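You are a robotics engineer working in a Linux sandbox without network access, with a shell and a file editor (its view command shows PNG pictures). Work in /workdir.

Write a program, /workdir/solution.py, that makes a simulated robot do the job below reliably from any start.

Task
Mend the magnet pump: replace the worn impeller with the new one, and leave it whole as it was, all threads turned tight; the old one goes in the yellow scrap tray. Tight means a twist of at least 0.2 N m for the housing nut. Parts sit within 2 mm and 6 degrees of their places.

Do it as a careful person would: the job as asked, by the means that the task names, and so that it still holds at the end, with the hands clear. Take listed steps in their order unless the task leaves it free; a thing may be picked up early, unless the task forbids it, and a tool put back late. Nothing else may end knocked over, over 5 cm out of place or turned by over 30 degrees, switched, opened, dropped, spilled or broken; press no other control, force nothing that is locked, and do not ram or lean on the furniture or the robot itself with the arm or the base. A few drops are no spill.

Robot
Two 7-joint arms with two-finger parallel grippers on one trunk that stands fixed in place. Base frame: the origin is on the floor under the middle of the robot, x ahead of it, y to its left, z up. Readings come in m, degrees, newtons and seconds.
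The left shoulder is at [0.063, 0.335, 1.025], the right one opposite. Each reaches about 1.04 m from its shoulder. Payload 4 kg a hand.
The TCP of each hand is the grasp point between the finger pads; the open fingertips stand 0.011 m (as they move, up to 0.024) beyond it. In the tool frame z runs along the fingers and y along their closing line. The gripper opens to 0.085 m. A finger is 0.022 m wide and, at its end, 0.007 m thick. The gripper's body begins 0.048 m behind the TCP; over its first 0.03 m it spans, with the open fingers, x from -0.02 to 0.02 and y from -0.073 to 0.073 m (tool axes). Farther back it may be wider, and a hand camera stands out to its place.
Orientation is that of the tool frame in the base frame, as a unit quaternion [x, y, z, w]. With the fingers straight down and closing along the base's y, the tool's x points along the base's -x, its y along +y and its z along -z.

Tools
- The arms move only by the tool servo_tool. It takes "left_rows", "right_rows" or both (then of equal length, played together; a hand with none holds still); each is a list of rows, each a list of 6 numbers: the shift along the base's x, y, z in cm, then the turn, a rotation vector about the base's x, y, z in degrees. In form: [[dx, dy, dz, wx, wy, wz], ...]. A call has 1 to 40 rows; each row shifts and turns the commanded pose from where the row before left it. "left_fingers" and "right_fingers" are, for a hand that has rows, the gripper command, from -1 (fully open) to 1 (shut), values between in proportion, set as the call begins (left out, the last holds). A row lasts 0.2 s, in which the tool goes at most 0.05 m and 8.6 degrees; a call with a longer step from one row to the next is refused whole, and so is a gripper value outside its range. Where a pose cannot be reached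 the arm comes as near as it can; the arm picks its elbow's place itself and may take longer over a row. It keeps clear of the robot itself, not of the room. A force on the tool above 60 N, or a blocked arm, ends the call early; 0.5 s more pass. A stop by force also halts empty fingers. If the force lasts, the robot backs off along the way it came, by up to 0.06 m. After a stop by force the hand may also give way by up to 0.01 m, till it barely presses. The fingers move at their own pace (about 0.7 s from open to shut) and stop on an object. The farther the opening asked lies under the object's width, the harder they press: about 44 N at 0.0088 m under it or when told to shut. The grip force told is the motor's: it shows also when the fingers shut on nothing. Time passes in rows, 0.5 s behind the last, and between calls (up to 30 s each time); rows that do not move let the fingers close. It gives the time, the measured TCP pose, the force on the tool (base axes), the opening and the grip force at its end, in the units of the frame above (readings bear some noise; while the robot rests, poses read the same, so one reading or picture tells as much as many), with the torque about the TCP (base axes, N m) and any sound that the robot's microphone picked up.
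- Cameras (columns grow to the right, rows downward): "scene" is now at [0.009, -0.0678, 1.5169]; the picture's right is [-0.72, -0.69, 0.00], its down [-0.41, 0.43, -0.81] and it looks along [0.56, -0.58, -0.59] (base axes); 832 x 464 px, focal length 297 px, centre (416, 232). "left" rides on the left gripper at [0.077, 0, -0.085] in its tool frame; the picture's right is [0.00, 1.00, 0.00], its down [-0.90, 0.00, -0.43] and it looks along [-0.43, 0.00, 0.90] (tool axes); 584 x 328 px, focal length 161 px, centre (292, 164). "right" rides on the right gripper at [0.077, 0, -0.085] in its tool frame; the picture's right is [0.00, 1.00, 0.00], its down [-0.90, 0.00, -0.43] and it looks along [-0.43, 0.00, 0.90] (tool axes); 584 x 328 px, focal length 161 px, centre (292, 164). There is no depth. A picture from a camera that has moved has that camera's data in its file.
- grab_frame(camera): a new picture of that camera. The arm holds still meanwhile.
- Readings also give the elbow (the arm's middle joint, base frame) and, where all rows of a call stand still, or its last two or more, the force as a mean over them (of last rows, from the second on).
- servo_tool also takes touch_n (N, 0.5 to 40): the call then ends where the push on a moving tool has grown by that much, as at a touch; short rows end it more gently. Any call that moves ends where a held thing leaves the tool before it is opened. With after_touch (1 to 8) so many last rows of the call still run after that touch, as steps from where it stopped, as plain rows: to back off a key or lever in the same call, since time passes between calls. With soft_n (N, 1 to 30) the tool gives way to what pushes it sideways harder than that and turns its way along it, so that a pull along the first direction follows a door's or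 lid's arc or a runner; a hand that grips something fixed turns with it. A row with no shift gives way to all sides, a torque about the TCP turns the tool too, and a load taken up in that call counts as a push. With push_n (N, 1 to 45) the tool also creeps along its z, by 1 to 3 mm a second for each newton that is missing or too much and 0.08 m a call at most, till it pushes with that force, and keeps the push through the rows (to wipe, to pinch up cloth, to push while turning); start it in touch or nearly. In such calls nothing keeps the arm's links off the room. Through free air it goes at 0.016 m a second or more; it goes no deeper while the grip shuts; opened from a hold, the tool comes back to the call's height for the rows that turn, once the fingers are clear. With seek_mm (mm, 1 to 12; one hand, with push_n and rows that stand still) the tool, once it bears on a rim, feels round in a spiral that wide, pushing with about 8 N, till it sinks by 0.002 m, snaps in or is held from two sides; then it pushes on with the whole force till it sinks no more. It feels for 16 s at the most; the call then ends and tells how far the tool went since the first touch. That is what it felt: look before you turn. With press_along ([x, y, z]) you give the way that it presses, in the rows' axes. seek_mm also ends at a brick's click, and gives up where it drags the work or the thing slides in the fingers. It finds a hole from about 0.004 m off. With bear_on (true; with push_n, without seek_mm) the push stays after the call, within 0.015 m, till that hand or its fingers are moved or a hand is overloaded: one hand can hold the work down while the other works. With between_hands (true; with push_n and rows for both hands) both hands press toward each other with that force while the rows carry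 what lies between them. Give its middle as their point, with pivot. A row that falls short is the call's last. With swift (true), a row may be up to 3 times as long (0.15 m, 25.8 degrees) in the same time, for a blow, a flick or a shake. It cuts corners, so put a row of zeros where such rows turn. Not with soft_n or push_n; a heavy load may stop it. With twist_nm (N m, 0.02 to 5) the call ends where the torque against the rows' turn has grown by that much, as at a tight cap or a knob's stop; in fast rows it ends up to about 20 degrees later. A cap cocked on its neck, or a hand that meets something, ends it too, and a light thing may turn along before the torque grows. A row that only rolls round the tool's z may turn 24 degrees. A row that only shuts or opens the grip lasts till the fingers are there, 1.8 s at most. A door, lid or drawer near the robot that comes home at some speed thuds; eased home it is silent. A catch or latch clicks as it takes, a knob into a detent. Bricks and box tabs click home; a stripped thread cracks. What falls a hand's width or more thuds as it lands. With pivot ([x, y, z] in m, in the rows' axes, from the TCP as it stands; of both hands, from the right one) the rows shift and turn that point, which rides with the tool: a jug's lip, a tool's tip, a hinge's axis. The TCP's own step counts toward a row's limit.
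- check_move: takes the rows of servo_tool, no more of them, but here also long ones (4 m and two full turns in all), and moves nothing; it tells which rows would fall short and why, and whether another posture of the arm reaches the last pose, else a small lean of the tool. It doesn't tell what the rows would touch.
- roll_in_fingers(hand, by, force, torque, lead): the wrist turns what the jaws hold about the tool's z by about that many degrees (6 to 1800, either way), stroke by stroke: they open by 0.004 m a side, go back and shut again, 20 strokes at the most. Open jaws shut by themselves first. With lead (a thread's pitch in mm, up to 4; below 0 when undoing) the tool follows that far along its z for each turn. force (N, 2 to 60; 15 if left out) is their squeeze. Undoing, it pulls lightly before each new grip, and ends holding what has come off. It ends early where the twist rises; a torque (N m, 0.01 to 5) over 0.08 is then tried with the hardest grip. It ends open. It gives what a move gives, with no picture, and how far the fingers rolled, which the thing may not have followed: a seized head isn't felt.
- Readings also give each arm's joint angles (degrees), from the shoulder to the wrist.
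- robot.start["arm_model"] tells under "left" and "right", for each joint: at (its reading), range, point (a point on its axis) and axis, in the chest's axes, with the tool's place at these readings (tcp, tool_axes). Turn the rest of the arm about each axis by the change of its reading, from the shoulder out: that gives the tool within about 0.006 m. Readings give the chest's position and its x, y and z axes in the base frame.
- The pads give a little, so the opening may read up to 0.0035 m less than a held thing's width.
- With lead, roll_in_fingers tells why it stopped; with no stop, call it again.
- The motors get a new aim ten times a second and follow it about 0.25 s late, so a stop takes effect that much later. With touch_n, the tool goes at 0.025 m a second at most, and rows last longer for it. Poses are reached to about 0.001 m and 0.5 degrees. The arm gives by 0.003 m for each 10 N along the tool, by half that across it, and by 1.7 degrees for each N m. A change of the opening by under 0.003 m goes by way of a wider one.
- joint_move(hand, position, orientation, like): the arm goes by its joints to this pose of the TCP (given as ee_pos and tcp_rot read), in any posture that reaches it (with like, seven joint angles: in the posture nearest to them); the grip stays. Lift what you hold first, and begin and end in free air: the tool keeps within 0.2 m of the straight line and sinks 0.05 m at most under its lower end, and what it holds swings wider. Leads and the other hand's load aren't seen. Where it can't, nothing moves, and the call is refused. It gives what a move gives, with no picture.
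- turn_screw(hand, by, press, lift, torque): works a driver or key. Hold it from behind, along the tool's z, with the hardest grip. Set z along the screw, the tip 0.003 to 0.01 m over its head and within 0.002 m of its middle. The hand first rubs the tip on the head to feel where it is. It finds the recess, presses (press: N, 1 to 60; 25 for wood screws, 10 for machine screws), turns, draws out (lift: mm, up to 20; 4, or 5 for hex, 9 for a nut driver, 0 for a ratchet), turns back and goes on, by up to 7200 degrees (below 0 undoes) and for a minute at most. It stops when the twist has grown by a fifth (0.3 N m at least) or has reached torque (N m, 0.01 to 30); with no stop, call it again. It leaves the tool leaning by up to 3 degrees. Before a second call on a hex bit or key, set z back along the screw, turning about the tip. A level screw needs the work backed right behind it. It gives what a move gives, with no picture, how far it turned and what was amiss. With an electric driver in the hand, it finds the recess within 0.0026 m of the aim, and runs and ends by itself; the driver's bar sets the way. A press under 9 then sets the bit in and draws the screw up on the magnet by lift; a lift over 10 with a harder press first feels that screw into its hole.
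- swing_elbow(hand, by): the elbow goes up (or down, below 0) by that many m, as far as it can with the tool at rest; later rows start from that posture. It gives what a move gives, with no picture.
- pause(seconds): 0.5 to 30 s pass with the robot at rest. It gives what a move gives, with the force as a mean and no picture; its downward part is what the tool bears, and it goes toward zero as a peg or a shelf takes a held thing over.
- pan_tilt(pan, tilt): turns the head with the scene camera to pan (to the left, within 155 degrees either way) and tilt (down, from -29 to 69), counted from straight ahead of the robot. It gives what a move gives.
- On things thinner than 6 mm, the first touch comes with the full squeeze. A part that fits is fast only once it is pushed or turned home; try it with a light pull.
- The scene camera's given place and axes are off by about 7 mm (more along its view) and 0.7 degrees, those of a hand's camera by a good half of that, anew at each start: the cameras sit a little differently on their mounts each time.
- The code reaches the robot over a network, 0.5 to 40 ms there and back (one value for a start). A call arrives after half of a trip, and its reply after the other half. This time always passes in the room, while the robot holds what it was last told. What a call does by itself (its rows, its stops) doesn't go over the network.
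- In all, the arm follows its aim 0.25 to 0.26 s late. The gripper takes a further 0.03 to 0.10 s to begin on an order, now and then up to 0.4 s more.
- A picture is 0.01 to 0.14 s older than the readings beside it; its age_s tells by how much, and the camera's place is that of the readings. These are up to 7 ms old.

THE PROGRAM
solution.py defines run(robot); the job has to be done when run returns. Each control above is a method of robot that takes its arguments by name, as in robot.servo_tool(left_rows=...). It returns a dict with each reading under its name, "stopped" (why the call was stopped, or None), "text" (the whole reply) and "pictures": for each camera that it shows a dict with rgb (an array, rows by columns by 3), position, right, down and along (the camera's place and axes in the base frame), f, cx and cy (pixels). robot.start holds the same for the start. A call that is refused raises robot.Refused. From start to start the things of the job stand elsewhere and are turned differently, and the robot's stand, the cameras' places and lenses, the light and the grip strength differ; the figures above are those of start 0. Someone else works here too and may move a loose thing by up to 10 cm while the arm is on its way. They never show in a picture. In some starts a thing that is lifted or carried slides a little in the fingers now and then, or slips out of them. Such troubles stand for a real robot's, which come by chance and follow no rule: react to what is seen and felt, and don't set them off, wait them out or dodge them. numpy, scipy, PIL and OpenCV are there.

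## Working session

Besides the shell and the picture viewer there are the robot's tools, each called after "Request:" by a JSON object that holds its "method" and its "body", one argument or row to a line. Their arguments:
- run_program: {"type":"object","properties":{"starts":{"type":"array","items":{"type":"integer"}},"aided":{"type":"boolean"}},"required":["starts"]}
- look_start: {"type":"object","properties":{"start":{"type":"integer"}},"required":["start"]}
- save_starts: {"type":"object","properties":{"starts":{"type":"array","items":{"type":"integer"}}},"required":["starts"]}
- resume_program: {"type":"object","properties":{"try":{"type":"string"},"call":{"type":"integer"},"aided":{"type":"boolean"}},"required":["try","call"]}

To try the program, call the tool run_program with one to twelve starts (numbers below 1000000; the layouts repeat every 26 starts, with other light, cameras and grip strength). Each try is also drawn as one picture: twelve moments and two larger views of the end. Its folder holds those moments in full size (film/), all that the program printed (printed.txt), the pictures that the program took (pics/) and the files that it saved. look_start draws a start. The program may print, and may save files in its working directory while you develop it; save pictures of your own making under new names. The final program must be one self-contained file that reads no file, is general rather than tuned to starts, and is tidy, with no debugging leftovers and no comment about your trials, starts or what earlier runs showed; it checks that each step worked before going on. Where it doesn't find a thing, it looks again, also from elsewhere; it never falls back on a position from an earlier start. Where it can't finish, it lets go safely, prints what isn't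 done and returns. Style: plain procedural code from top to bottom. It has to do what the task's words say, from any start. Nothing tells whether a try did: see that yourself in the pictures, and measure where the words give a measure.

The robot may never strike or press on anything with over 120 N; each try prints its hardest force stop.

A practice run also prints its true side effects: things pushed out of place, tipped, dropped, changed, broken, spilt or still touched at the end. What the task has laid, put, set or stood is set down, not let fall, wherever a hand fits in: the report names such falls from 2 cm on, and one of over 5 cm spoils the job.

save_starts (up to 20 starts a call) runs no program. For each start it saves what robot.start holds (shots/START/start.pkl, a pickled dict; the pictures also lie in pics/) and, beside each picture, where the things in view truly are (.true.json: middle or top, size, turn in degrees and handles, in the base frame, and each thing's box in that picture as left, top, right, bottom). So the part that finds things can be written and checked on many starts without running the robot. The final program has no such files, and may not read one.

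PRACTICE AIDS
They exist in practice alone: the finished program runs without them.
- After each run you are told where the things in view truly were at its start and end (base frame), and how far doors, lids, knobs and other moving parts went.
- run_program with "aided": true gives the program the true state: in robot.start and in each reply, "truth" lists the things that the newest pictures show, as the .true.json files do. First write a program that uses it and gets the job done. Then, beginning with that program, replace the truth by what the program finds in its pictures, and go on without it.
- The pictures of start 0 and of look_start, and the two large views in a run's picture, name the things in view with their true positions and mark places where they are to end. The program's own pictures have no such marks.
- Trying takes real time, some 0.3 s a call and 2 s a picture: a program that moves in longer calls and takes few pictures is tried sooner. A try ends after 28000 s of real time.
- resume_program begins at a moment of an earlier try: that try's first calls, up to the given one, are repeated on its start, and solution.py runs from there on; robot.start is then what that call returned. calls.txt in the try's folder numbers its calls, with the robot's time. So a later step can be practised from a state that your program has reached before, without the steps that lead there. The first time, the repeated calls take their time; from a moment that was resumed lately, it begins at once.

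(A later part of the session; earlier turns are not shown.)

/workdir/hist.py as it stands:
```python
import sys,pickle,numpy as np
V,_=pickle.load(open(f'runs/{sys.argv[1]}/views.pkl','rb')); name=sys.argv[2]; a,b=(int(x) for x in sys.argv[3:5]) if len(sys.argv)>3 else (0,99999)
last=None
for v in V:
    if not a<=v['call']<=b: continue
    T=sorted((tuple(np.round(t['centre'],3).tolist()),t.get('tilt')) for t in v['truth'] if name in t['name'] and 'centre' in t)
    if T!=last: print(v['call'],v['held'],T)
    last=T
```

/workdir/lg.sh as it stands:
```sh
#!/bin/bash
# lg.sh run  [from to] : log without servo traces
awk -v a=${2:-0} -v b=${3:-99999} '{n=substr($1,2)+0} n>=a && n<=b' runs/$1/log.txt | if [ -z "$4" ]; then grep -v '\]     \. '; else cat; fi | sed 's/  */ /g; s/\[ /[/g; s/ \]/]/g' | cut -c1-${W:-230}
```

```bash
cd /workdir; W=170 ./lg.sh 028_start298 | grep -A14 -B2 "MARK screw_on second" | grep -vE "refit|best grasp" | cut -c1-190 | head -40; W=200 ./lg.sh 028_start298 | grep -B6 "MISHAP" | cut -c1-200; echo; W=170 ./lg.sh 028_start205 | sed -n '/MARK screw_on third/,$p' | grep -E "MARK|MISHAP|probe|again|found|no thread|held" | cut -c1-170 | head -70
```

```text
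[406 827] over seat first nut [0.238 -0.3433 -0.3272 0.1056 -0.295 0.] 0.781
[406 827] MARK screw_on second nut
[406 827] grasp second nut [0.6487 -0.1268 0.7674 0. 0. -160.9583] 0.000 [0. 0. -0.0425 0. 0. -0.2865]
[408 830] again second nut [1.1775 0.6313] 0.000 0.826
[411 833] again second nut [-0.2239 0.0644] 0.000 0.905
[418 839] grip [-0.4531 0.1247 0.7288 0.0704 1.0726 -0.0024] 0.855
[418 839] held second nut [0.4629 0. -43.1177 0.1319 0.0943 -0.1318] ERR [0.6 0.6 -0.6] tilt 0/0 turn -161.2/54.0
[420 841] grip [-0.8843 0.208 1.3356 0.6764 2.1187 -0.0005] 0.887
[420 841] held second nut [0.4629 0. -43.1177 0.1319 0.0943 -0.1318] ERR [0.2 -0.3 -0.5] tilt 0/0 turn -161.2/54.0
[422 845] grip [-0.6446 0.2331 1.0556 -0.0298 1.4192 -0.0033] 0.778
[422 845] held second nut [0.4629 0. -43.1177 0.1319 0.0943 -0.1318] ERR [-0.7 -0.2 -0.8] tilt 0/0 turn -73.9/141.0
[428 852] probe second nut [0. 0.] [-0.2048 0.2174 -3.4989 0.2998 -0.3652 -73.2864]
[470 963] snug second nut 11
--
[473 965] over seat second nut [0.0299 0.055 2.3537 -0.7708 -0.1108 0.] 0.770
[473 965] MISHAP the second nut does not run down
[477 969] MARK screw_on second nut
[541 1120] off second nut 0.006
[543 1120] grip [-0.8063 -0.2092 -1.7092 -0.6621 1.6071 -0.0059] 0.776
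[543 1120] held second nut [0. 0. -42.5 0. 0. 0.] ERR [0. 0.1 1.4] tilt 0/1 turn -73.6/-89.0
[545 1124] grip [-0.8341 -0.0644 -1.111 0.1996 2.0243 0.001] 0.762
[545 1124] held second nut [0. 0. -42.5 0. 0. 0.] ERR [-0.2 -0.4 1.4] tilt 0/1 turn -160.5/184.0
[548 1131] set down second nut [1.3 0. 1.2188 -0.2639 0.1883 -0.1336] [0.6492 -0.1262 0.7261 -0.2639 0.1883 -161.]
[550 1133] grasp second nut [0.6492 -0.1261 0.7674 0. 0. -160.9114] 0.000 [0. 0. -0.0425 0. 0. -0.0886]
[552 1134] again second nut [0.2274 0.1005] 0.000 0.826
[555 1138] again second nut [-0.2973 0.1886] 0.000 0.757
[562 1143] grip [-0.9135 -0.0123 0.1907 -0.0898 2.2945 -0.0078] 0.814
[562 1143] held second nut [0.5567 0. -42.1163 0.207 -0.1511 -0.113] ERR [0.3 0.4 -0.6] tilt 0/0 turn -161.0/184.0
[428 852] probe second nut [0. 0.] [-0.2048 0.2174 -3.4989 0.2998 -0.3652 -73.2864]
[470 963] snug second nut 11
[473 965] refit second nut [0.6936 -0.2126 0.7912 0.255 -1.2575 -0.0122] 0.730 1.000 -0.017
[473 965] refit second nut [0.6935 -0.2126 0.7909 0.0282 -1.0731 -0.0122] 0.716 1.000 -0.017
[473 965] refit second nut [0.6931 -0.2128 0.7932 -0.7708 -0.1108 -0.0122] 0.770 1.000 -0.015
[473 965] over seat second nut [0.0299 0.055 2.3537 -0.7708 -0.1108 0.] 0.770
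[473 965] MISHAP the second nut does not run down

[505 993] MARK screw_on third nut
[507 996] again third nut [-0.2015 -2.3472] 0.000 -0.334
[507 996] MISHAP the third nut is not where it was
[523 1023] found third nut [0.5904 -0.2551 0.7303 -70.5365 -9.4654 -0.4643] ERR [-0.5 -0.5 -1.] tilt 71/74 turn -0.5/83.0
[523 1023] MARK screw_on third nut
[525 1029] again third nut [0.2968 -0.7712] 0.000 0.878
[528 1032] again third nut [-0.1305 0.107] 0.000 0.816
[533 1036] held third nut [-2.8546 -0.0712 -40.1481 0.1099 4.1535 -97.8612] ERR [-0. 0.5 1.] tilt 71/74 turn -0.5/83.0
[535 1038] held third nut [-2.8546 -0.0712 -40.1481 0.1099 4.1535 -97.8612] ERR [-0.2 0.5 1.6] tilt 71/74 turn -0.5/83.0
[537 1045] held third nut [-2.8546 -0.0712 -40.1481 0.1099 4.1535 -97.8612] ERR [-0.4 1.2 0.5] tilt 0/3 turn -175.3/238.0
[540 1049] probe third nut [0. 0.] [-0.209 -1.2824 -0.4583 0.1789 -0.1434 -175.3356]
[542 1049] held third nut [-5.8951 -0.2791 -38.6611 -0.723 7.5646 -97.8781] ERR [-0.3 2.6 4.] tilt 8/8 turn -175.3/238.0
[546 1053] probe third nut [1.2 0.] [0.4725 -0.0025 3.2191 0.0178 -0.1612 -175.3525]
[548 1054] held third nut [-5.8951 -0.2791 -38.6611 0. 0. -97.8781] ERR [-1.7 4.6 3.4] tilt 0/8 turn -175.4/238.0
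[551 1057] probe third nut [-1.2 0.] [-0.3681 -0.1501 1.8046 -0.2862 0.3762 -175.3525]
[553 1058] held third nut [-7.9632 0.0198 -35.8706 0.0625 5.4867 -97.8766] ERR [-0.9 4.4 7.2] tilt 5/7 turn -175.4/238.0
[559 1063] probe third nut [0. 0.] [0.4898 -2.4894 5.0875 -0.1434 -0.1787 -175.4405]
[560 1063] held third nut [-10.1442 -0.0753 -39.3868 -0.0914 5.132 -97.8775] ERR [-0.6 4.3 3.8] tilt 5/20 turn -175.4/240.0
[563 1066] probe third nut [0. 1.2] [-0.5304 0.3853 1.4154 0.0541 0.2504 -175.4414]
[568 1077] no thread
[570 1078] held third nut [-12.0023 -0.0269 -36.2679 -0.0493 4.3945 -97.88] ERR [-0.1 -6.6 7.2] tilt 4/21 turn -7.4/48.0
[576 1088] probe third nut [0. -1.2] [0.2765 -2.3375 3.5263 0.107 -0.2328 -175.4438]
[581 1099] no thread
[583 1100] held third nut [-13.6332 -0.1867 -33.0416 0.0883 3.6232 -97.871] ERR [0.6 -7.4 9.4] tilt 3/27 turn -7.2/49.0
[589 1109] probe third nut [2.4 0.] [0.3961 -1.5403 5.456 -0.2863 -0.3578 -175.2738]
[590 1109] held third nut [-13.6332 -0.1867 -33.0416 0. 0. -97.871] ERR [-2. 8.1 8.8] tilt 0/27 turn -175.2/241.0
[596 1114] probe third nut [-2.4 0.] [0.3013 -0.3324 5.9365 0.0174 -0.1611 -175.596]
[597 1114] held third nut [-15.0999 0.1879 -31.9561 -0.2708 3.4461 -97.871] ERR [-1.7 8.6 10.3] tilt 3/28 turn -175.5/241.0
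[603 1119] probe third nut [0. 0.] [0.808 -1.8071 4.819 -0.3941 -0.1241 -175.596]
[604 1119] held third nut [-16.7761 -0.6102 -35.5859 0.8601 3.7782 -97.8685] ERR [-3.1 9.6 4.5] tilt 3/37 turn -175.5/244.0
[607 1122] probe third nut [1.4 1.4] [0.5674 -1.0121 0.0039 -0.0182 0.1611 -175.0207]
[612 1133] no thread
[614 1134] held third nut [-18.4329 0.1871 -44.7327 -0.1557 4.2315 -97.8704] ERR [-0.2 -11.8 -4.9] tilt 4/38 turn -7.2/52.0
[619 1145] probe third nut [-1.4 1.4] [-0.1703 0.2138 -7.9509 0.3405 -0.1241 -174.8616]
[621 1146] held third nut [-21.0328 -0.551 -41.435 -0.696 6.365 -97.8629] ERR [-3.3 13.2 -0.9] tilt 7/38 turn -174.9/245.0
[624 1150] probe third nut [-1.4 -1.4] [0.2325 -0.1276 -6.4112 -0.1611 -0.0174 -175.5878]
[629 1162] no thread
[632 1163] held third nut [-25.2621 -0.1043 -38.3701 -0.6983 10.5602 -97.8958] ERR [0.4 -16.5 1.9] tilt 11/38 turn -7.2/52.0
[638 1175] probe third nut [1.4 -1.4] [-0.0645 -0.4753 -7.7875 -0. -0. -175.3702]
[638 1175] MISHAP the third nut does not catch its thread
[641 1177] MARK screw_on third nut
[643 1181] held third nut [-25.2621 -0.1043 -38.3701 0. 0. -97.8958] ERR [19.5 -0.9 1.5] tilt 0/38 turn 79.1/139.0
[650 1191] again third nut [-2.6776 -0.5092] 0.000 -0.272
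[650 1191] MISHAP the third nut is not where it was
[666 1217] found third nut [0.7011 -0.3611 0.7359 -2.6934 -87.8988 -16.6686] ERR [0.7 0.4 -0.6] tilt 88/90 turn -16.7/177.0
[666 1217] MARK screw_on third nut
[668 1225] again third nut [-0.5395 0.4443] 0.000 0.739
[671 1228] again third nut [0.6597 -0.2212] 0.000 0.642
[676 1232] held third nut [-16.9515 0. -17.5103 0.0552 98.3801 165.0062] ERR [0.1 0.2 -0.6] tilt 88/90 turn -16.7/177.0
[678 1234] held third nut [-16.9515 0. -17.5103 0.0552 98.3801 165.0062] ERR [0.8 0.5 -0.9] tilt 88/90 turn -16.4/177.0
[680 1238] held third nut [-16.9515 0. -17.5103 0.0552 98.3801 165.0062] ERR [-0.1 0.2 -0.4] tilt 98/100 turn 87.0/-70.0
[697 1267] found third nut [0.7114 -0.3412 0.7308 69.9575 14.7988 -2.2755] ERR [0.2 0.4 -0.6] tilt 72/74 turn -2.3/265.0
[699 1276] again third nut [-0.0374 -0.0089] -0.000 0.865
[702 1279] again third nut [-0.0602 -0.3652] -0.000 0.843
[707 1283] held third nut [19.4441 0. -27.4771 -0.0232 -59.9219 -104.3151] ERR [-0.1 0.3 -0.6] tilt 72/74 turn -2.3/265.0
[709 1285] held third nut [19.4441 0. -27.4771 -0.0232 -59.9219 -104.3151] ERR [0.2 0.2 0.1] tilt 72/74 turn -2.3/265.0
[711 1290] held third nut [19.4441 0. -27.4771 -0.0232 -59.9219 -104.3151] ERR [-0.1 0.2 -0.2] tilt 0/2 turn 47.4/-74.0
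[718 1301] again third nut [-0.3427 0.671] 0.000 0.855
[721 1304] again third nut [0.0739 -0.3616] 0.000 0.851
[723 1306] held third nut [-0.0731 0. -41.4843 0.2291 -0.0032 -134.3289] ERR [0.2 -0.1 -0.7] tilt 0/0 turn 47.3/-74.0
[725 1308] held third nut [-0.0731 0. -41.4843 0.2291 -0.0032 -134.3289] ERR [0.5 -0.1 -0.1] tilt 0/0 turn 47.3/-74.0
[727 1312] held third nut [-0.0731 0. -41.4843 0.2291 -0.0032 -134.3289] ERR [0.5 0.2 -0.3] tilt 0/0 turn 148.2/27.0
[733 1318] probe third nut [0. 0.] [-0.3502 0.4804 -2.8015 -0.0176 0.1611 148.1072]
[778 1429] MARK tighten first nut
[796 1456] MARK tighten second nut
[815 1482] MARK tighten third nut
[830 1504] MARK check_scrap worn impeller
[833 1507] again worn impeller [-0.0899 0.1123] 0.000 0.840
```

```bash
cd /workdir && for r in runs/021_start* runs/028_start*; do echo "$(basename $r): $(grep -E "\] (probe|MARK (put_in|screw_on))|no thread" $r/log.txt | awk '{ if($3=="MARK"){printf " %s", (n==""?"":n"/"t); n=0;t=0} else if($3=="probe") n++; else t++ } END{printf " %s/%s", n, t}')"; done
```

```text
021_start22:   1/0 1/0 1/0 1/0 2/0
021_start24:   1/0 1/0 2/0 1/0 1/0
021_start25:   1/0 1/0 1/0 1/0 1/0
021_start27:   1/0 1/0 1/0 1/0 1/0
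021_start29:  /
021_start31:   1/0 1/0 1/0 1/0 1/0
021_start33:   1/0 1/0 1/0 1/0 1/0
021_start35:   2/0 1/0 1/0 1/0 1/0
021_start37:   1/0 1/0 0/0 0/0 0/0 1/0 1/0 1/0
021_start39:   1/0 0/0 1/0 1/0 1/0 1/0
021_start41:   1/0 1/0 2/0 1/0 1/0
021_start43:   1/0 1/0 1/0 0/0 1/0 0/0 1/0
028_start205:   1/0 1/0 2/0 1/0 0/0 13/4 0/0 1/0
028_start237:   1/0 1/0 1/0 1/0 1/0
028_start252:   1/0 1/0 1/0 1/0 1/0
028_start254:   1/0 1/0 1/0 1/0 1/0
028_start255:   0/0 3/0 1/0 2/1 1/0 1/0
028_start274:   1/0 1/0 2/1 1/0 1/0
028_start276:   8/0 3/0 3/0 1/0 1/0
028_start277:   0/0 1/0 1/0 1/0 1/0 1/0
028_start281:   1/0 1/0 1/0 1/0 1/0
028_start287:   2/0 1/0 0/0 3/2 1/0 1/0
028_start29:   1/0 1/0 1/0 1/0 0/0 1/0
028_start298:   1/0 1/0 1/0 1/0 1/0 1/0
```

```bash
cd /workdir && python3 hist.py 028_start205 "housing nut" 230 520 | cut -c1-170; W=170 ./lg.sh 028_start205 280 345 | grep -E "MARK|set down|grasp" | cut -c1-150; echo; for s in 276 255 287 274; do echo "== $s"; W=200 ./lg.sh 028_start$s | grep -E "\] pump|MARK (put_in|screw_on)|probe|no thread|held" | awk '/held/{h=$0;next} /probe/{sub(/.*ERR/,"ERR",h); sub(/ turn.*/,"",h); print $0, h; next} {print}' | cut -c1-175 | sed -E 's/([0-9]\.[0-9])[0-9]{3}/\1/g' | head -24; done
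```

```text
267 third nut [((0.676, -0.065, 0.739), 0), ((0.694, -0.258, 0.827), 1), ((0.765, -0.351, 0.739), 0)]
269 third nut [((0.596, -0.313, 0.805), 0), ((0.676, -0.065, 0.739), 0), ((0.765, -0.351, 0.739), 0)]
276 None [((0.595, -0.315, 0.739), 0), ((0.676, -0.065, 0.739), 0), ((0.765, -0.351, 0.739), 0)]
387 first nut [((0.595, -0.315, 0.739), 0), ((0.676, -0.065, 0.739), 0), ((0.764, -0.351, 0.759), 0)]
389 first nut [((0.595, -0.315, 0.739), 0), ((0.676, -0.065, 0.739), 0), ((0.762, -0.211, 0.831), 1)]
397 first nut [((0.595, -0.315, 0.739), 0), ((0.676, -0.065, 0.739), 0), ((0.76, -0.212, 0.821), 0)]
440 None [((0.595, -0.315, 0.739), 0), ((0.676, -0.065, 0.739), 0), ((0.76, -0.21, 0.805), 0)]
450 second nut [((0.595, -0.315, 0.739), 0), ((0.676, -0.066, 0.74), 0), ((0.76, -0.21, 0.805), 0)]
452 second nut [((0.595, -0.315, 0.739), 0), ((0.675, -0.065, 0.76), 0), ((0.76, -0.21, 0.805), 0)]
454 second nut [((0.595, -0.315, 0.739), 0), ((0.694, -0.165, 0.829), 0), ((0.76, -0.21, 0.805), 0)]
505 None [((0.595, -0.315, 0.739), 0), ((0.693, -0.163, 0.805), 0), ((0.76, -0.21, 0.805), 0)]
507 None [((0.589, -0.253, 0.741), 18), ((0.693, -0.163, 0.805), 0), ((0.76, -0.21, 0.805), 0)]
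513 None [((0.589, -0.241, 0.736), 74), ((0.693, -0.163, 0.805), 0), ((0.76, -0.21, 0.805), 0)]
[289 598] set down housing [-0.2487 1.0429 0.02 -0.0091 0.2093 -0.0409] [0.7516 -0.469 0.7248 -0.0089 0.2091 -11.4756]
[291 600] MARK scrap worn impeller
[293 604] best grasp -0.099
[293 604] grasp worn impeller [0.7103 -0.2101 0.8098 0. 0. -169.5543] 0.000 [0. 0. -0.053 0. 0. 169.6196]
[310 635] set down worn impeller [-0.1749 -1.6929 -0.0001 0.2233 -0.0467 0.0125] [0.5919 -0.4475 0.7288 0.2233 -0.0466 -22.5493]
[313 637] MARK put_in new impeller
[313 637] best grasp 0.013
[313 637] grasp new impeller [0.824 -0.2067 0.7759 1.9124 -11.8466 -170.8298] 0.000 [0.0079 0. -0.0505 -0. -12. 165.9893]
[330 659] set down new impeller [0.2279 -0.113 -0.2001 0.0383 -0.0858 0.1172] [0.6043 -0.0941 0.7246 0.0157 -0.0954 9.4959]
[332 661] best grasp 0.020
[332 661] grasp new impeller [0.6042 -0.0941 0.7778 0. 0. -156.5664] 0.000 [0. 0. -0.053 0. 0. 166.0624]

== 276
[27 48] pump [0.7 -0.21 0.7 0. 0. -0.0] 0.858 [-2.6 2.3 -1.1 -0.8 1.4 7.8]
[304 641] MARK put_in new impeller
[326 663] probe new impeller [0. 0.] [-0.2 -0.2 -0.3 -0.2 0.2 39.3] ERR [0.3 1. 0.] tilt 0/0
[334 670] probe new impeller [1.2 0.] [-0.6 1.0 0.2 0.3 0.0 39.7] ERR [1.2 1. 0.3] tilt 0/0
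[340 675] probe new impeller [-1.2 0.] [0.2 -0.7 -2.6 -0.3 -0.1 39.3] ERR [1.1 1.1 0.4] tilt 0/0
[348 682] probe new impeller [0. 0.] [-0.4 0.2 -2.3 0.5 -0.0 39.9] ERR [0.9 1. 0.3] tilt 0/0
[356 689] probe new impeller [0. 1.2] [-0.6 -0.1 -0.1 -0.0 -0.1 39.5] ERR [0.3 1.2 0.5] tilt 0/1
[360 692] probe new impeller [0. -1.2] [0.8 0.2 -1.4 0.2 0.077 39.9] ERR [0.9 0.9 -0.2] tilt 0/0
[368 699] probe new impeller [2.4 0.] [0.8 1.5 0.0 -0.1 -0.2 39.5] ERR [1. 1.1 0.] tilt 0/1
[376 706] probe new impeller [-2.4 0.] [-1.1 -0.5 -5.4 0.1 0.1 39.7] ERR [0.4 1. 0.2] tilt 0/0
[380 713] MARK put_in housing
[400 735] probe housing [0. 0.] [-0.4 0.3 -1.633 0.0 0.182 -0.0] ERR [1. -0.1 -0.6] tilt 0/0
[408 742] probe housing [1.2 0.] [0.3 -0.1 -2.6 -0.2 -0.1 -0.0] ERR [0.4 -0.3 -0.] tilt 0/0
[414 749] probe housing [-1.2 0.] [-0.2 -0.7 -8.9 -0.4 -0.0 -0.0] ERR [0.5 -0.2 -0.6] tilt 1/1
[418 753] MARK screw_on first nut
[438 776] probe first nut [0. 0.] [-0.7 -1.8 0.2 -0.0 0.0 -73.9] ERR [-0.5 0.8 0.4] tilt 0/0
[446 783] probe first nut [1.2 0.] [0.7 -1.1 0.2 -0.0 0.1 -73.9] ERR [0.1 0.4 0.9] tilt 0/0
[452 788] probe first nut [-1.2 0.] [0.0 -0.2 -2.6 -0. -0. -74.0] ERR [0.1 0.9 0.9] tilt 0/0
[504 918] MARK screw_on second nut
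[526 941] probe second nut [0. 0.] [-0.39 0.8 -2.8 0.0 -0.0 -68.5] ERR [-0.2 0.5 0.2] tilt 0/0
[566 1054] MARK screw_on third nut
[584 1075] probe third nut [0. 0.] [-0.7 0.5 -2.6 -0.0 0.161 -122.0] ERR [-0.3 0.9 0.4] tilt 0/0
== 255
[27 47] pump [0.7 -0.1 0.7 0. 0. 0.1] 0.682 [-1.509 2.5 -1.219 -5.1 -0.341 -0.849]
[315 644] MARK put_in new impeller
[333 675] MARK put_in new impeller
[373 724] probe new impeller [0. 0.] [0.7 -0.1 -1.624 0.0 -0.2 -35.5] ERR [1.2 0. 1.1] tilt 0/0
[380 729] probe new impeller [1.2 0.] [0.3 -0.0 2.3 0.0 -0.1 -35.6] ERR [1.7 0.5 1.1] tilt 0/0
[384 734] probe new impeller [-1.2 0.] [-0.0 0.0 -9.5 0.1 -0.058 -35.516] ERR [1.8 0.1 1.6] tilt 0/0
[388 740] MARK put_in housing
[406 761] probe housing [0. 0.] [-0.1 -0.6 -10.1 0.0 0.2 -0.267] ERR [0.5 -0.1 -0.4] tilt 0/0
[410 766] MARK screw_on first nut
[429 788] probe first nut [0. 0.] [0.3 0.0 -2.8 -0.4 -0.0 -70.4] ERR [-0.5 0.1 -0.8] tilt 2/2
[434 799] no thread
[443 812] probe first nut [1.2 0.] [-0.3 0.7 -2.0 -0.0 0.1 -70.4] ERR [0.1 0. 0.1] tilt 2/0
[492 941] MARK screw_on second nut
[514 966] probe second nut [0. 0.] [0.2 0.1 -2.5 0.0 -0.0 -65.3] ERR [-0.2 -0.1 -0.3] tilt 0/0
[558 1080] MARK screw_on third nut
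[576 1100] probe third nut [0. 0.] [-0.1 0.6 -2.8 -0. -0. -72.8] ERR [-0.3 0.8 -0.4] tilt 0/0
== 287
[27 49] pump [0.7 -0.1 0.7 0. 0. 0.0] 0.742 [1.2 -2.1 1.929 -1.1 3.052 -2.4]
[296 643] MARK put_in new impeller
[314 662] probe new impeller [0. 0.] [0.165 -0.5 -1.3 -0.0 0.1 69.5] ERR [0.1 0.4 -0.2] tilt 0/0
[322 670] probe new impeller [1.2 0.] [0.1 -0.0 -9.8 0.0 0.0 69.5] ERR [0.2 0.4 -0.4] tilt 0/0
[326 677] MARK put_in housing
[343 699] probe housing [0. 0.] [0.2 -0.3 -9.2 0.2 -0.034 -0.0] ERR [0.2 0.6 -0.1] tilt 1/1
[347 703] MARK screw_on first nut
[365 732] MARK screw_on first nut
[387 761] probe first nut [0. 0.] [0.6 -0.5 -2.9 0.0 -0.3 66.703] ERR [0.5 0. -0.5] tilt 4/4
[392 772] no thread
[400 784] probe first nut [1.2 0.] [-0.1 0.2 -4.537 0.1 -0.1 66.7] ERR [-0.6 1.7 -2.4] tilt 4/6
[405 796] no thread
[412 807] probe first nut [-1.2 0.] [-0.3 0.3 -2.8 0.2 0.215 66.7] ERR [0.2 1.2 -0.8] tilt 6/8
[454 935] MARK screw_on second nut
[468 953] probe second nut [0. 0.] [-0.5 0.2 -2.6 -0.2 0.1 -64.9] ERR [-0.2 0.5 -0.4] tilt 0/0
[512 1068] MARK screw_on third nut
[529 1089] probe third nut [0. 0.] [-0.3 0.0 -3.3 0.0 -0.3 -72.9] ERR [-0. 0.2 -1.] tilt 0/1
== 274
[27 48] pump [0.7 -0.16 0.7 0. 0. 0.0] 0.736 [-0.0 -1.0 -1.0 -7.1 -0.8 2.211]
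[340 666] MARK put_in new impeller
[360 688] probe new impeller [0. 0.] [0.9 -0.2 -8.5 -0.1 -0.3 -36.6] ERR [1.5 -0.9 1.6] tilt 0/0
[364 694] MARK put_in housing
[381 717] probe housing [0. 0.] [-0.6 0.696 -11.0 0.1 0.0 -0.1] ERR [1.5 -0.4 0.8] tilt 0/0
[385 721] MARK screw_on first nut
[405 745] probe first nut [0. 0.] [-0.9 0.6 -2.7 0.1 0.0 -85.5] ERR [-0. 0.8 -0.9] tilt 4/4
[410 756] no thread
[419 768] probe first nut [1.2 0.] [-1.3 1.7 -2.0 0.0 0.2 -85.8] ERR [0.3 -0.6 0.3] tilt 1/0
[467 899] MARK screw_on second nut
[488 922] probe second nut [0. 0.] [-0.636 0.4 -2.7 0.0 -0.0 -65.0] ERR [0. 0.2 -0.] tilt 0/1
[528 1036] MARK screw_on third nut
[548 1059] probe third nut [0. 0.] [-0.4 0.0 -2.8 0.1 -0.1 -73.3] ERR [-0.7 -0.2 -0.] tilt 0/0
```

```bash
cd /workdir && wc -l src/*.py && cat src/d_job.py
```

```text
  641 src/a_vision.py
  233 src/b_space.py
  169 src/c_motion.py
  496 src/d_job.py
   32 src/x_drop.py
   24 src/x_handle.py
    4 src/x_survey.py
   25 src/x_tight.py
   40 src/x_toss.py
   32 src/z_debug.py
 1696 total

# ---------------------------------------------------------------- finding things

def sweep(robot, shift=0.0):
    """Views of the whole bench before the right arm."""
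    stops = [(0.52, y, 0) for y in (-0.55, -0.27, 0)] + [(0.68, y, 15) for y in (0, -0.27, -0.55)]
    return [look_from(robot, leaning([x - abs(shift) / 3, y + shift, S['bench'] + 0.255], lean, 180))
            for x, y, lean in stops]


def circle(robot, place, height):
    """Views of a place from three sides."""
    swings = (110, 0, -110) if swing_of(here()) > 0 else (-110, 0, 110)
    return [look_from(robot, viewpoint(place, swing, height, -0.015), WIDE_OPEN) for swing in swings]


def survey(robot):
    """Find the pump, the tray and the new impeller, and measure how the camera sits on the hand."""
    views, rough = [], None
    for shift in (0, 0.12, -0.12):
        views += sweep(robot, shift)
        for some in (views[-3:], views[-6:-3]):
            rough = pump_in(some) if rough is None else rough
        if rough is not None:
            break
    else:
        raise RuntimeError('the pump was not found')
    rounds = ((45, 0.215, 0.03, 0), (135, 0.15, 0.03, 0), (45, 0.15, 0.03, 0), (0, 0.145, 0.06, 28),
              (-45, 0.15, 0.03, 0), (-135, 0.15, 0.03, 0))
    close = [look_from(robot, viewpoint(rough, *figures)) for figures in rounds]
    S['pump'], quality = fit_pump_and_mount(close, views, rough)
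    log('pump', S['pump'], quality, S['mount'] * 1000) #D
    if quality < 0.35:
        raise Mishap('the pump could not be measured')
    S['bench'], gains = S['pump'][2] - SEAT['housing'], grey_gains(close)
    S['gains'] = S['gains'] * gains
    log('gains', S['gains']) #D
    views = [dict(view, rgb=balanced(view['rgb'], gains)) for view in views]
    S['parts'] = {name: seat_of(name) for name in ['worn impeller', 'housing'] + NUTS}
    S['tray'] = tray_in(views)
    if S['tray'] is None:
        S['tray'] = sweep_for_tray(robot)
    map_bench(views)
    search(robot, 'new impeller', views)
    map_bench(views)


def sweep_for_tray(robot):
    for shift in (0.05, 0.15, -0.12):
        tray = tray_in(sweep(robot, shift))
        if tray is not None:
            return tray
    raise RuntimeError('the scrap tray was not found')


def find_tray(robot):
    """Look where the tray stands now; what lies in it has gone along with it."""
    views, tray = [], None
    for swing in (0, -70, 70):
        views.append(look_from(robot, viewpoint(S['tray'], swing, 0.2, 0.08, 10)))
        tray = tray_in(views)
        if tray is not None:
            break
    tray = sweep_for_tray(robot) if tray is None else tray
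    if apart(tray, S['tray']) > 0.01:
        S['doubtful'][:] = 0
        S['lost'] |= {name for name in S['parts'] if in_tray(name)}
    S['tray'] = tray


def in_tray(name):
    waist = posed(shape_of(name)['waist'] * UP, S['parts'][name])
    return in_box(waist[:2], S['tray'], TRAY_HALF - 0.012) and waist[2] < S['bench'] + 0.05


def settled(name, pose):
    """The pose, made exact where the part stands on its foot or its head on a level that is known."""
    shape, seat, tilt = shape_of(name), seat_of(name), 180 * (tilt_of(pose) > 90)
    levels = [S['bench'] + TRAY_FLOOR * in_box(pose[:2], S['tray'], TRAY_HALF)] + [seat[2]] * int(apart(pose, seat) < 0.003)
    for foot in np.array(levels) + outline(shape)[:, 2].max() * (tilt > 0):
        if abs(tilt_of(pose) - tilt) < 7 and abs(pose[2] - foot) < 0.003:
            return np.r_[posed(shape['waist'] * UP, pose)[:2], foot, tilt, 0, pose[5]]
    return pose


def search(robot, name, views=None):
    """Find a loose part however it lies: round the place where it was last, then all over the bench.
    The longer the search goes on, the fainter a likeness will do."""
    last = S['parts'].get(name, S['pump'])
    log('SEARCH', name, last) #D
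    S['lost'].add(name)
    views = views or circle(robot, last, 0.2)
    for shift, least in ((0, 0.58), (0.1, 0.48), (-0.1, 0.42), (None, 0.38)):
        for place in blobs_in(views, name, last, np.inf)[:3]:
            pose, mark = pose_in(circle(robot, place, place[2] - S['bench'] + 0.09), name, place)
            if mark > least:
                S['parts'][name] = settled(name, pose)
                log('found', name, S['parts'][name], true_pose(name, pose)) #D
                S['lost'].remove(name)
                S['doubtful'][:] = 0
                if apart(pose, last) > 0.015:
                    S['missed'] = []
                return
        if shift is not None:
            views = sweep(robot, shift)
            tray = tray_in(views)
            S['tray'] = S['tray'] if tray is None else tray
    raise RuntimeError(f'the {name} was not found')


def look_again(robot, name):
    """Check from where the hand is that a part has not moved; gives its pose as now seen, or None."""
    known, waist = S['parts'][name], shape_of(name)['waist'] * UP
    leeway = (0.003, 0.003, 0, 0, 0, 0) if is_level(known) else (0.003, 0.003, 0.0003, 3, 3, 3)
    pose, mark, _ = refit([look(robot)], name, known, leeway)
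    shift = (posed(waist, pose) - posed(waist, known))[:2]
    turn = nearest_angle(pose[5] - known[5], 0) * (name == 'housing')
    log('  again', name, shift * 1000, turn, mark) #D
    if np.linalg.norm(shift) > 0.007 or abs(turn) > 15 or mark < GOOD_MARK - 0.25 * bool(tilt_of(known)):
        return None
    return known + np.r_[shift, 0, 0, 0, turn]


def height_over_seat(robot, name):
    """How high over its seat the camera finds a part that is on its pins."""
    view, seat = look(robot), seat_of(name)
    fits = [refit([view], name, raised(seat, lift), (0.0001, 0.0001, 0.002, 0.3, 0.3, 0)) for lift in (0, 0.004, 0.008)]
    pose, mark, _ = max(fits, key=lambda found: found[1])
    log('  over seat', name, (pose - seat) * [1000, 1000, 1000, 1, 1, 1], mark) #D
    if mark < GOOD_MARK - 0.1:
        lose(name, 'is not in its place')
    return pose[2] - seat[2]


# ---------------------------------------------------------------- handling

def look_at_grip(robot):
    """Measure how the held part sits between the fingers, for it may have slid."""
    shape, view = shape_of(S['held']), look(robot)
    view = in_hand_frame(dict(view, free=unhidden(view, gripper_boxes(opening()))))
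    # A round part that is held aslant is seen too nearly end on; it is only ever set down by touch.
    if shape is HOUSING or tilt_of(S['grip']) < 12:
        S['grip'] = grip_in(view, shape, S['grip'])
    log('  held', S['held'], S['grip'] * [1000, 1000, 1000, 1, 1, 1], true_pose(S['held'], held_pose())) #D


def let_go(robot):
    name = S['held']
    S['parts'][name], S['held'] = settled(name, held_pose()), None
    set_fingers(robot, opening() + 0.013)
    rise(robot, 0.04)


def feel_to(robot, pose):
    """Go to a pose with care; tells whether the hand got there, or all but."""
    return not move(robot, pose, touch_n=4, step=0.005) or np.linalg.norm((here() - pose)[:3]) < 0.003


def pick_up(robot, name):
    """Take a part however it lies, looking again at each stage of the approach, and lift it a little."""
    shape, known = shape_of(name), S['parts'][name]
    grasp = best_grasp(name, known)
    if grasp is None:
        lose(name, 'lies where the hand cannot take it')
    log('grasp', name, grasp, swing_of(grasp), compose(inverse(grasp), known)) #D
    S['missed'].append(grasp)
    go_over(robot, backed(grasp, 0.045), shape['open'])
    pose = look_again(robot, name)
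    if pose is None:
        lose(name, 'is not where it was')
    S['parts'][name], grasp = pose, compose(pose, compose(inverse(known), grasp))
    if not (feel_to(robot, lean_into_reach(backed(grasp, 0.035))) and feel_to(robot, grasp)):
        lose(name, 'could not be reached')
    pose = look_again(robot, name)
    if pose is None or apart(pose, S['parts'][name]) > 0.004:
        lose(name, 'is not where it was')
    settle(robot, grasp)
    servo(robot, STILL * 4, 0)
    grip = compose(inverse(here()), S['parts'][name])
    if is_square(grip):
        grip[1] = 0
    if opening() < LEAST_HOLD or tilt_of(grip) < 12 and not holds(name):
        set_fingers(robot, shape['open'])
        lose(name, 'was not gripped well')
    S['held'], S['grip'] = name, grip
    look_at_grip(robot) #D
    if rise(robot, 0.02, touch_n=15, step=0.005):
        let_go(robot)
        lose(name, 'is stuck')
    S['missed'] = []
    look_at_grip(robot)


def lower_and_let_go(robot, place):
    """Feel the held part down onto a level place, and leave it there."""
    name, hand = S['held'], best_hand(hands_to_lay(place))[0]
    move(robot, lean_into_reach(np.r_[hand[:2], here()[2], hand[3:]]))
    touched = move(robot, raised(hand, 0.007), touch_n=4, step=0.005)
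    if touched and here()[2] > hand[2] + 0.014:
        S['doubtful'][distances(place) < 0.05] = HOUSING_HEIGHT
        raise Mishap(f'something is in the way of the {name}')
    if not touched and not feel_down(robot, 0.02):
        raise Mishap(f'the {name} found nothing to stand on')
    log('set down', name, (here() - as_hand(hand)) * [1000, 1000, 1000, 1, 1, 1], held_pose()) #D
    S['grip'][:3] += axes_of(here()).inv().apply(UP) * (hand[2] - here()[2])
    let_go(robot)
    if tilt_of(S['parts'][name]):
        search(robot, name)


def put_aside(robot):
    """Put the held part, if there is one, on a free spot of the bench."""
    if not S['held']:
        return
    for _ in range(5):
        spot = free_spot()
        travel(robot, raised(best_hand(hands_to_lay(spot))[0], HOUSING_HEIGHT + 0.01))
        look_at_grip(robot)
        if not S['doubtful'][distances(spot) < shape_of(S['held'])['radius'] + 0.02].any():
            break
    lower_and_let_go(robot, spot)


def fetch(robot, name):
    """End holding a part in line with the fingers; one that is not is stood up and taken again."""
    for _ in range(7):
        put_aside(robot)
        pick_up(robot, name)
        if tilt_of(S['grip']) < 7:
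            return
    raise RuntimeError(f'the {name} could not be stood up')


def probe(robot, name, yaw, offset):
    """Try the held part on its pins, shifted by an offset in the hand's axes; gives how far it sinks."""
    tip = raised(seat_of(name), PIN_TIP[kind_of(name)] - SEAT[kind_of(name)])
    if apart(held_pose(), tip) > 0.008:
        travel(robot, hand_for(raised(tip, 0.016), yaw))
    elif held_pose()[2] < tip[2] + 0.004:
        move(robot, raised(here(), tip[2] + 0.006 - held_pose()[2]))
    look_at_grip(robot)
    if name in NUTS:
        S['grip'][3:5] = 0
    tip[:3] += axes_of(hand_for(tip, yaw)).apply(offset)
    settle(robot, hand_for(raised(tip, 0.004), yaw))
    feel_down(robot, 0.013)
    log('probe', name, offset[:2] * 1000, (held_pose() - tip) * [1000, 1000, 1000, 1, 1, 1]) #D
    return tip[2] - held_pose()[2]


def put_in(robot, name):
    """Fetch the impeller or the housing and press it home in the pump."""
    fetch(robot, name)
    seat = seat_of(name)
    yaw = None if name == 'housing' else best_hand(hands_to_lay(seat))[0][5]
    if not any(probe(robot, name, yaw, offset) > 0.005 for offset in PROBES):
        put_aside(robot)
        lose(name, 'does not go on')
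    feel_down(robot, held_pose()[2] - seat[2] + 0.006, touch=8, step=0.002)
    felt = held_pose()[2] - seat[2]
    log('home', name, (held_pose() - seat) * [1000, 1000, 1000, 1, 1, 1]) #D
    let_go(robot)
    S['parts'][name] = seat
    if min(height_over_seat(robot, name), felt) > 0.0015:
        lose(name, 'does not go home')


# ---------------------------------------------------------------- nuts

def on_stud(name):
    pose, seat = S['parts'][name], seat_of(name)
    return not S['held'] and apart(pose, seat) < 0.004 and tilt_of(pose) < 15 and pose[2] < seat[2] + 0.009


def over_stud(name, lift, swing):
    """The hand pose round a nut that is unscrewed by lift, turned by swing from the easy yaw."""
    seat = seat_of(name)
    return np.r_[seat[:3] + (NUT['grasp'] + np.clip(lift, 0, THREAD)) * UP, 0, 0, easy_yaw(seat) + swing]


def reach_round_nut(robot, name, lift, swing):
    pose = over_stud(name, lift, swing)
    travel(robot, raised(pose, 0.016), NUT_FREE)
    settle(robot, raised(pose, 0.016), 0.001)
    if move(robot, pose, touch_n=5, step=0.004) and here()[2] > pose[2] + 0.003:
        raise Mishap(f'the fingers do not get round the {name}')
    settle(robot, pose)


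def wind_back(robot, pose):
    """Let go of the nut and turn the hand back round it for the next stroke."""
    start = here()
    servo(robot, STILL * 2 + [np.r_[70 * (pose - start)[:3], 0, 0, 0]] + roll_rows(pose[5] - start[5]), NUT_FREE)
    settle(robot, pose, 0.0008)


def pull_is_held(robot, force):
    """Pull lightly on the nut; tells whether the thread holds it, and then eases off again."""
    for pulls in range(1, 5):
        servo(robot, rise_row(0.0015) + STILL * 3)
        if upward_force() < -force:
            servo(robot, rise_row(-0.0015 * pulls))
            return True
    return False


def unscrew(robot, name):
    """Turn a nut off its stud and end holding it."""
    lift = S['parts'][name][2] - seat_of(name)[2]
    reach_round_nut(robot, name, lift, -STROKE / 2)
    for _ in range(30):
        servo(robot, STILL * 2 + roll_rows(STROKE) + rise_row(0.002) + STILL * 3, 0)
        lift = min(lift + PITCH * STROKE / 360, THREAD)
        S['parts'][name] = raised(seat_of(name), lift)
        if not holds(name):
            lose(name, 'is not between the fingers')
        if upward_force() > -2.5 and not pull_is_held(robot, 2.5):
            S['held'], S['grip'] = name, np.r_[0, 0, -NUT['grasp'], 0, 0, 0]
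            log('off', name, lift) #D
            rise(robot, 0.008)
            look_at_grip(robot)
            return
        wind_back(robot, over_stud(name, lift, -STROKE / 2))
    raise RuntimeError(f'the {name} does not come off')


def start_nut(robot, name):
    """Set the held nut on its stud and turn it till the thread holds it."""
    yaw, least = easy_yaw(seat_of(name)) + STROKE / 2, np.inf
    for offset in PROBES:
        sunk = probe(robot, name, yaw, offset)
        least = min(least, sunk)
        if min(0.001, least + 0.0015) < sunk < 0.007:
            foot = np.r_[seat_of(name)[:2], held_pose()[2] - 0.001, 0, 0, 0]
            way = [as_hand(hand_for(foot, yaw - turn)) for turn in np.linspace(0, STROKE, 26)]
            servo(robot, rows_along([np.r_[way[0][:2], here()[2], way[0][3:]]] + way))
            if pull_is_held(robot, 5):
                S['held'], S['parts'][name] = None, raised(seat_of(name), THREAD)
                return
            log('  no thread') #D
            rise(robot, 0.004)
    raise Mishap(f'the {name} does not catch its thread')


def screw_on(robot, name):
    """Fetch a nut, start it on its stud and run it down till it is snug."""
    if on_stud(name):
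        unscrew(robot, name)
    fetch(robot, name)
    start_nut(robot, name)
    for stroke in range(1, 20):
        wind_back(robot, over_stud(name, THREAD - stroke * PITCH * STROKE / 360, STROKE / 2))
        snug = servo(robot, STILL * 2 + roll_rows(-STROKE), 0.02, twist_nm=0.12)
        if not holds(name):
            lose(name, 'is not between the fingers')
        if snug and stroke > 7:
            break
    log('snug', name, stroke) #D
    set_fingers(robot, NUT_FREE)
    move(robot, raised(here(), 0.016))
    lift = height_over_seat(robot, name)
    S['parts'][name] = raised(seat_of(name), lift)
    if not snug or lift > 0.002:
        raise Mishap(f'the {name} does not run down')


def tighten(robot, name):
    """Turn a nut on with the hardest grip till the wrist has twice felt the twist that makes it tight."""
    felt = 0
    for twist in TIGHT:
        reach_round_nut(robot, name, 0, 45)
        servo(robot, STILL * 4 + roll_rows(-90, 2.5), 0, twist_nm=twist)
        felt += holds(name) and 'torque' in str(S['reply']['stopped'])
        log('twist', name, twist, felt, swing_of(here()), S['reply']['right_gripper_force']) #D
        set_fingers(robot, NUT_FREE)
        move(robot, raised(here(), 0.016))
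        if felt == 2:
            return
    raise RuntimeError(f'the {name} does not get tight')


# ---------------------------------------------------------------- the job

def take_off(robot, name):
    """Take a nut or the housing off the pump and put it aside."""
    if name in NUTS and on_stud(name):
        unscrew(robot, name)
    elif not S['held']:
        pick_up(robot, name)
    put_aside(robot)


def scrap(robot, name):
    """Set the worn impeller down in the tray."""
    if not S['held']:
        find_tray(robot)
        if in_tray(name) and (len(S['missed']) > 1 or best_grasp(name, S['parts'][name]) is None):
            return
    fetch(robot, name)
    travel(robot, raised(best_hand(hands_to_lay(S['tray']))[0], TRAY_HEIGHT + 0.012))
    look_at_grip(robot)
    tray = tray_in([look(robot)])
    if tray is None or apart(tray, S['tray']) > 0.015:
        put_aside(robot)
        raise Mishap('the tray is not where it was')
    lower_and_let_go(robot, S['tray'])
    if look_again(robot, name) is None:
        search(robot, name)
    if not in_tray(name):
        raise Mishap(f'the {name} is not in the tray')


def check_scrap(robot, name):
    """See that the worn impeller still lies in the tray."""
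    find_tray(robot)
    if name in S['lost'] or look_again(robot, name) is None:
        search(robot, name)
    if not in_tray(name):
        scrap(robot, name)


def back_off(robot):
    """Get clear after a mishap, and find what has been lost."""
    if not S['held'] and opening() > 0.005:
        set_fingers(robot, min(opening() + 0.008, WIDE_OPEN))
    for _ in range(3):
        rise(robot, 0.012)
    joints = S['reply']['right_joint angles']
    if abs(joints[4]) > 80 or joints[5] < 0 or abs(joints[2]) > 80:
        log('POSTURE', joints) #D
        rise(robot, S['bench'] + 0.3 - here()[2])
        ready_arm(robot)
    for name in sorted(S['lost']):
        search(robot, name)


def persist(robot, step, *name):
    """Carry out a step, beginning it anew after each mishap."""
    for attempt in range(10):
        try:
            if attempt:
                back_off(robot)
            mark(step.__name__, *name) #D
            return step(robot, *name)
        except Mishap as mishap:
            trouble = mishap
            print(f'Trying again: {mishap}.')
            log('MISHAP', mishap) #D
    raise RuntimeError(trouble)


def get_ready(robot):
    """Move the left hand out of the way and bring the right one over the bench."""
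    aside = np.array([0.40, 0.40, 1.12]) - robot.start['left_ee_pos']
    robot.servo_tool(left_rows=[[*(100 * aside / 14), 0, 0, 0]] * 14)
    robot.pan_tilt(pan=-15, tilt=45) #D
    ready_arm(robot)


def mend(robot, steps):
    """Do the steps in their order, striking out each one that is done."""
    get_ready(robot)
    while steps:
        persist(robot, *steps[0])
        steps.pop(0)


def withdraw(robot):
    """Put down whatever is still held, and take the hand away."""
    with suppress(RuntimeError, robot.Refused):
        persist(robot, put_aside)
    if S['held']:
        S['held'] = None
        feel_down(robot, 0.2, step=0.005)
    set_fingers(robot, min(opening() + 0.008, WIDE_OPEN))
    rise(robot, max(S['bench'] + 0.25 - here()[2], 0))


def run(robot):
    robot = debug(robot) #D
    S.clear()
    S.update(reply=robot.start, mount=np.zeros(6), shifts=[], bench=BENCH_GUESS, held=None, parts={}, lost=set(),
             missed=[], gains=np.ones(3), doubtful=np.zeros(MAP_SIZE))
    steps = [(survey,)] + [(take_off, name) for name in NUTS + ['housing']]
    steps += [(scrap, 'worn impeller'), (put_in, 'new impeller'), (put_in, 'housing')]
    steps += [(step, name) for step in (screw_on, tighten) for name in NUTS] + [(check_scrap, 'worn impeller')]
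    try:
        mend(robot, steps)
        print('The pump is mended.')
    except (RuntimeError, robot.Refused) as trouble:
        print(f'Stopped: {trouble}. Not done:', ', '.join(' '.join([step.__name__, *name]) for step, *name in steps))
        log('FAIL', repr(trouble)) #D
    except Exception: #D
        log('CRASH', traceback.format_exc()); print(traceback.format_exc()[-600:]) #D
    dump() #D
    withdraw(robot)
```

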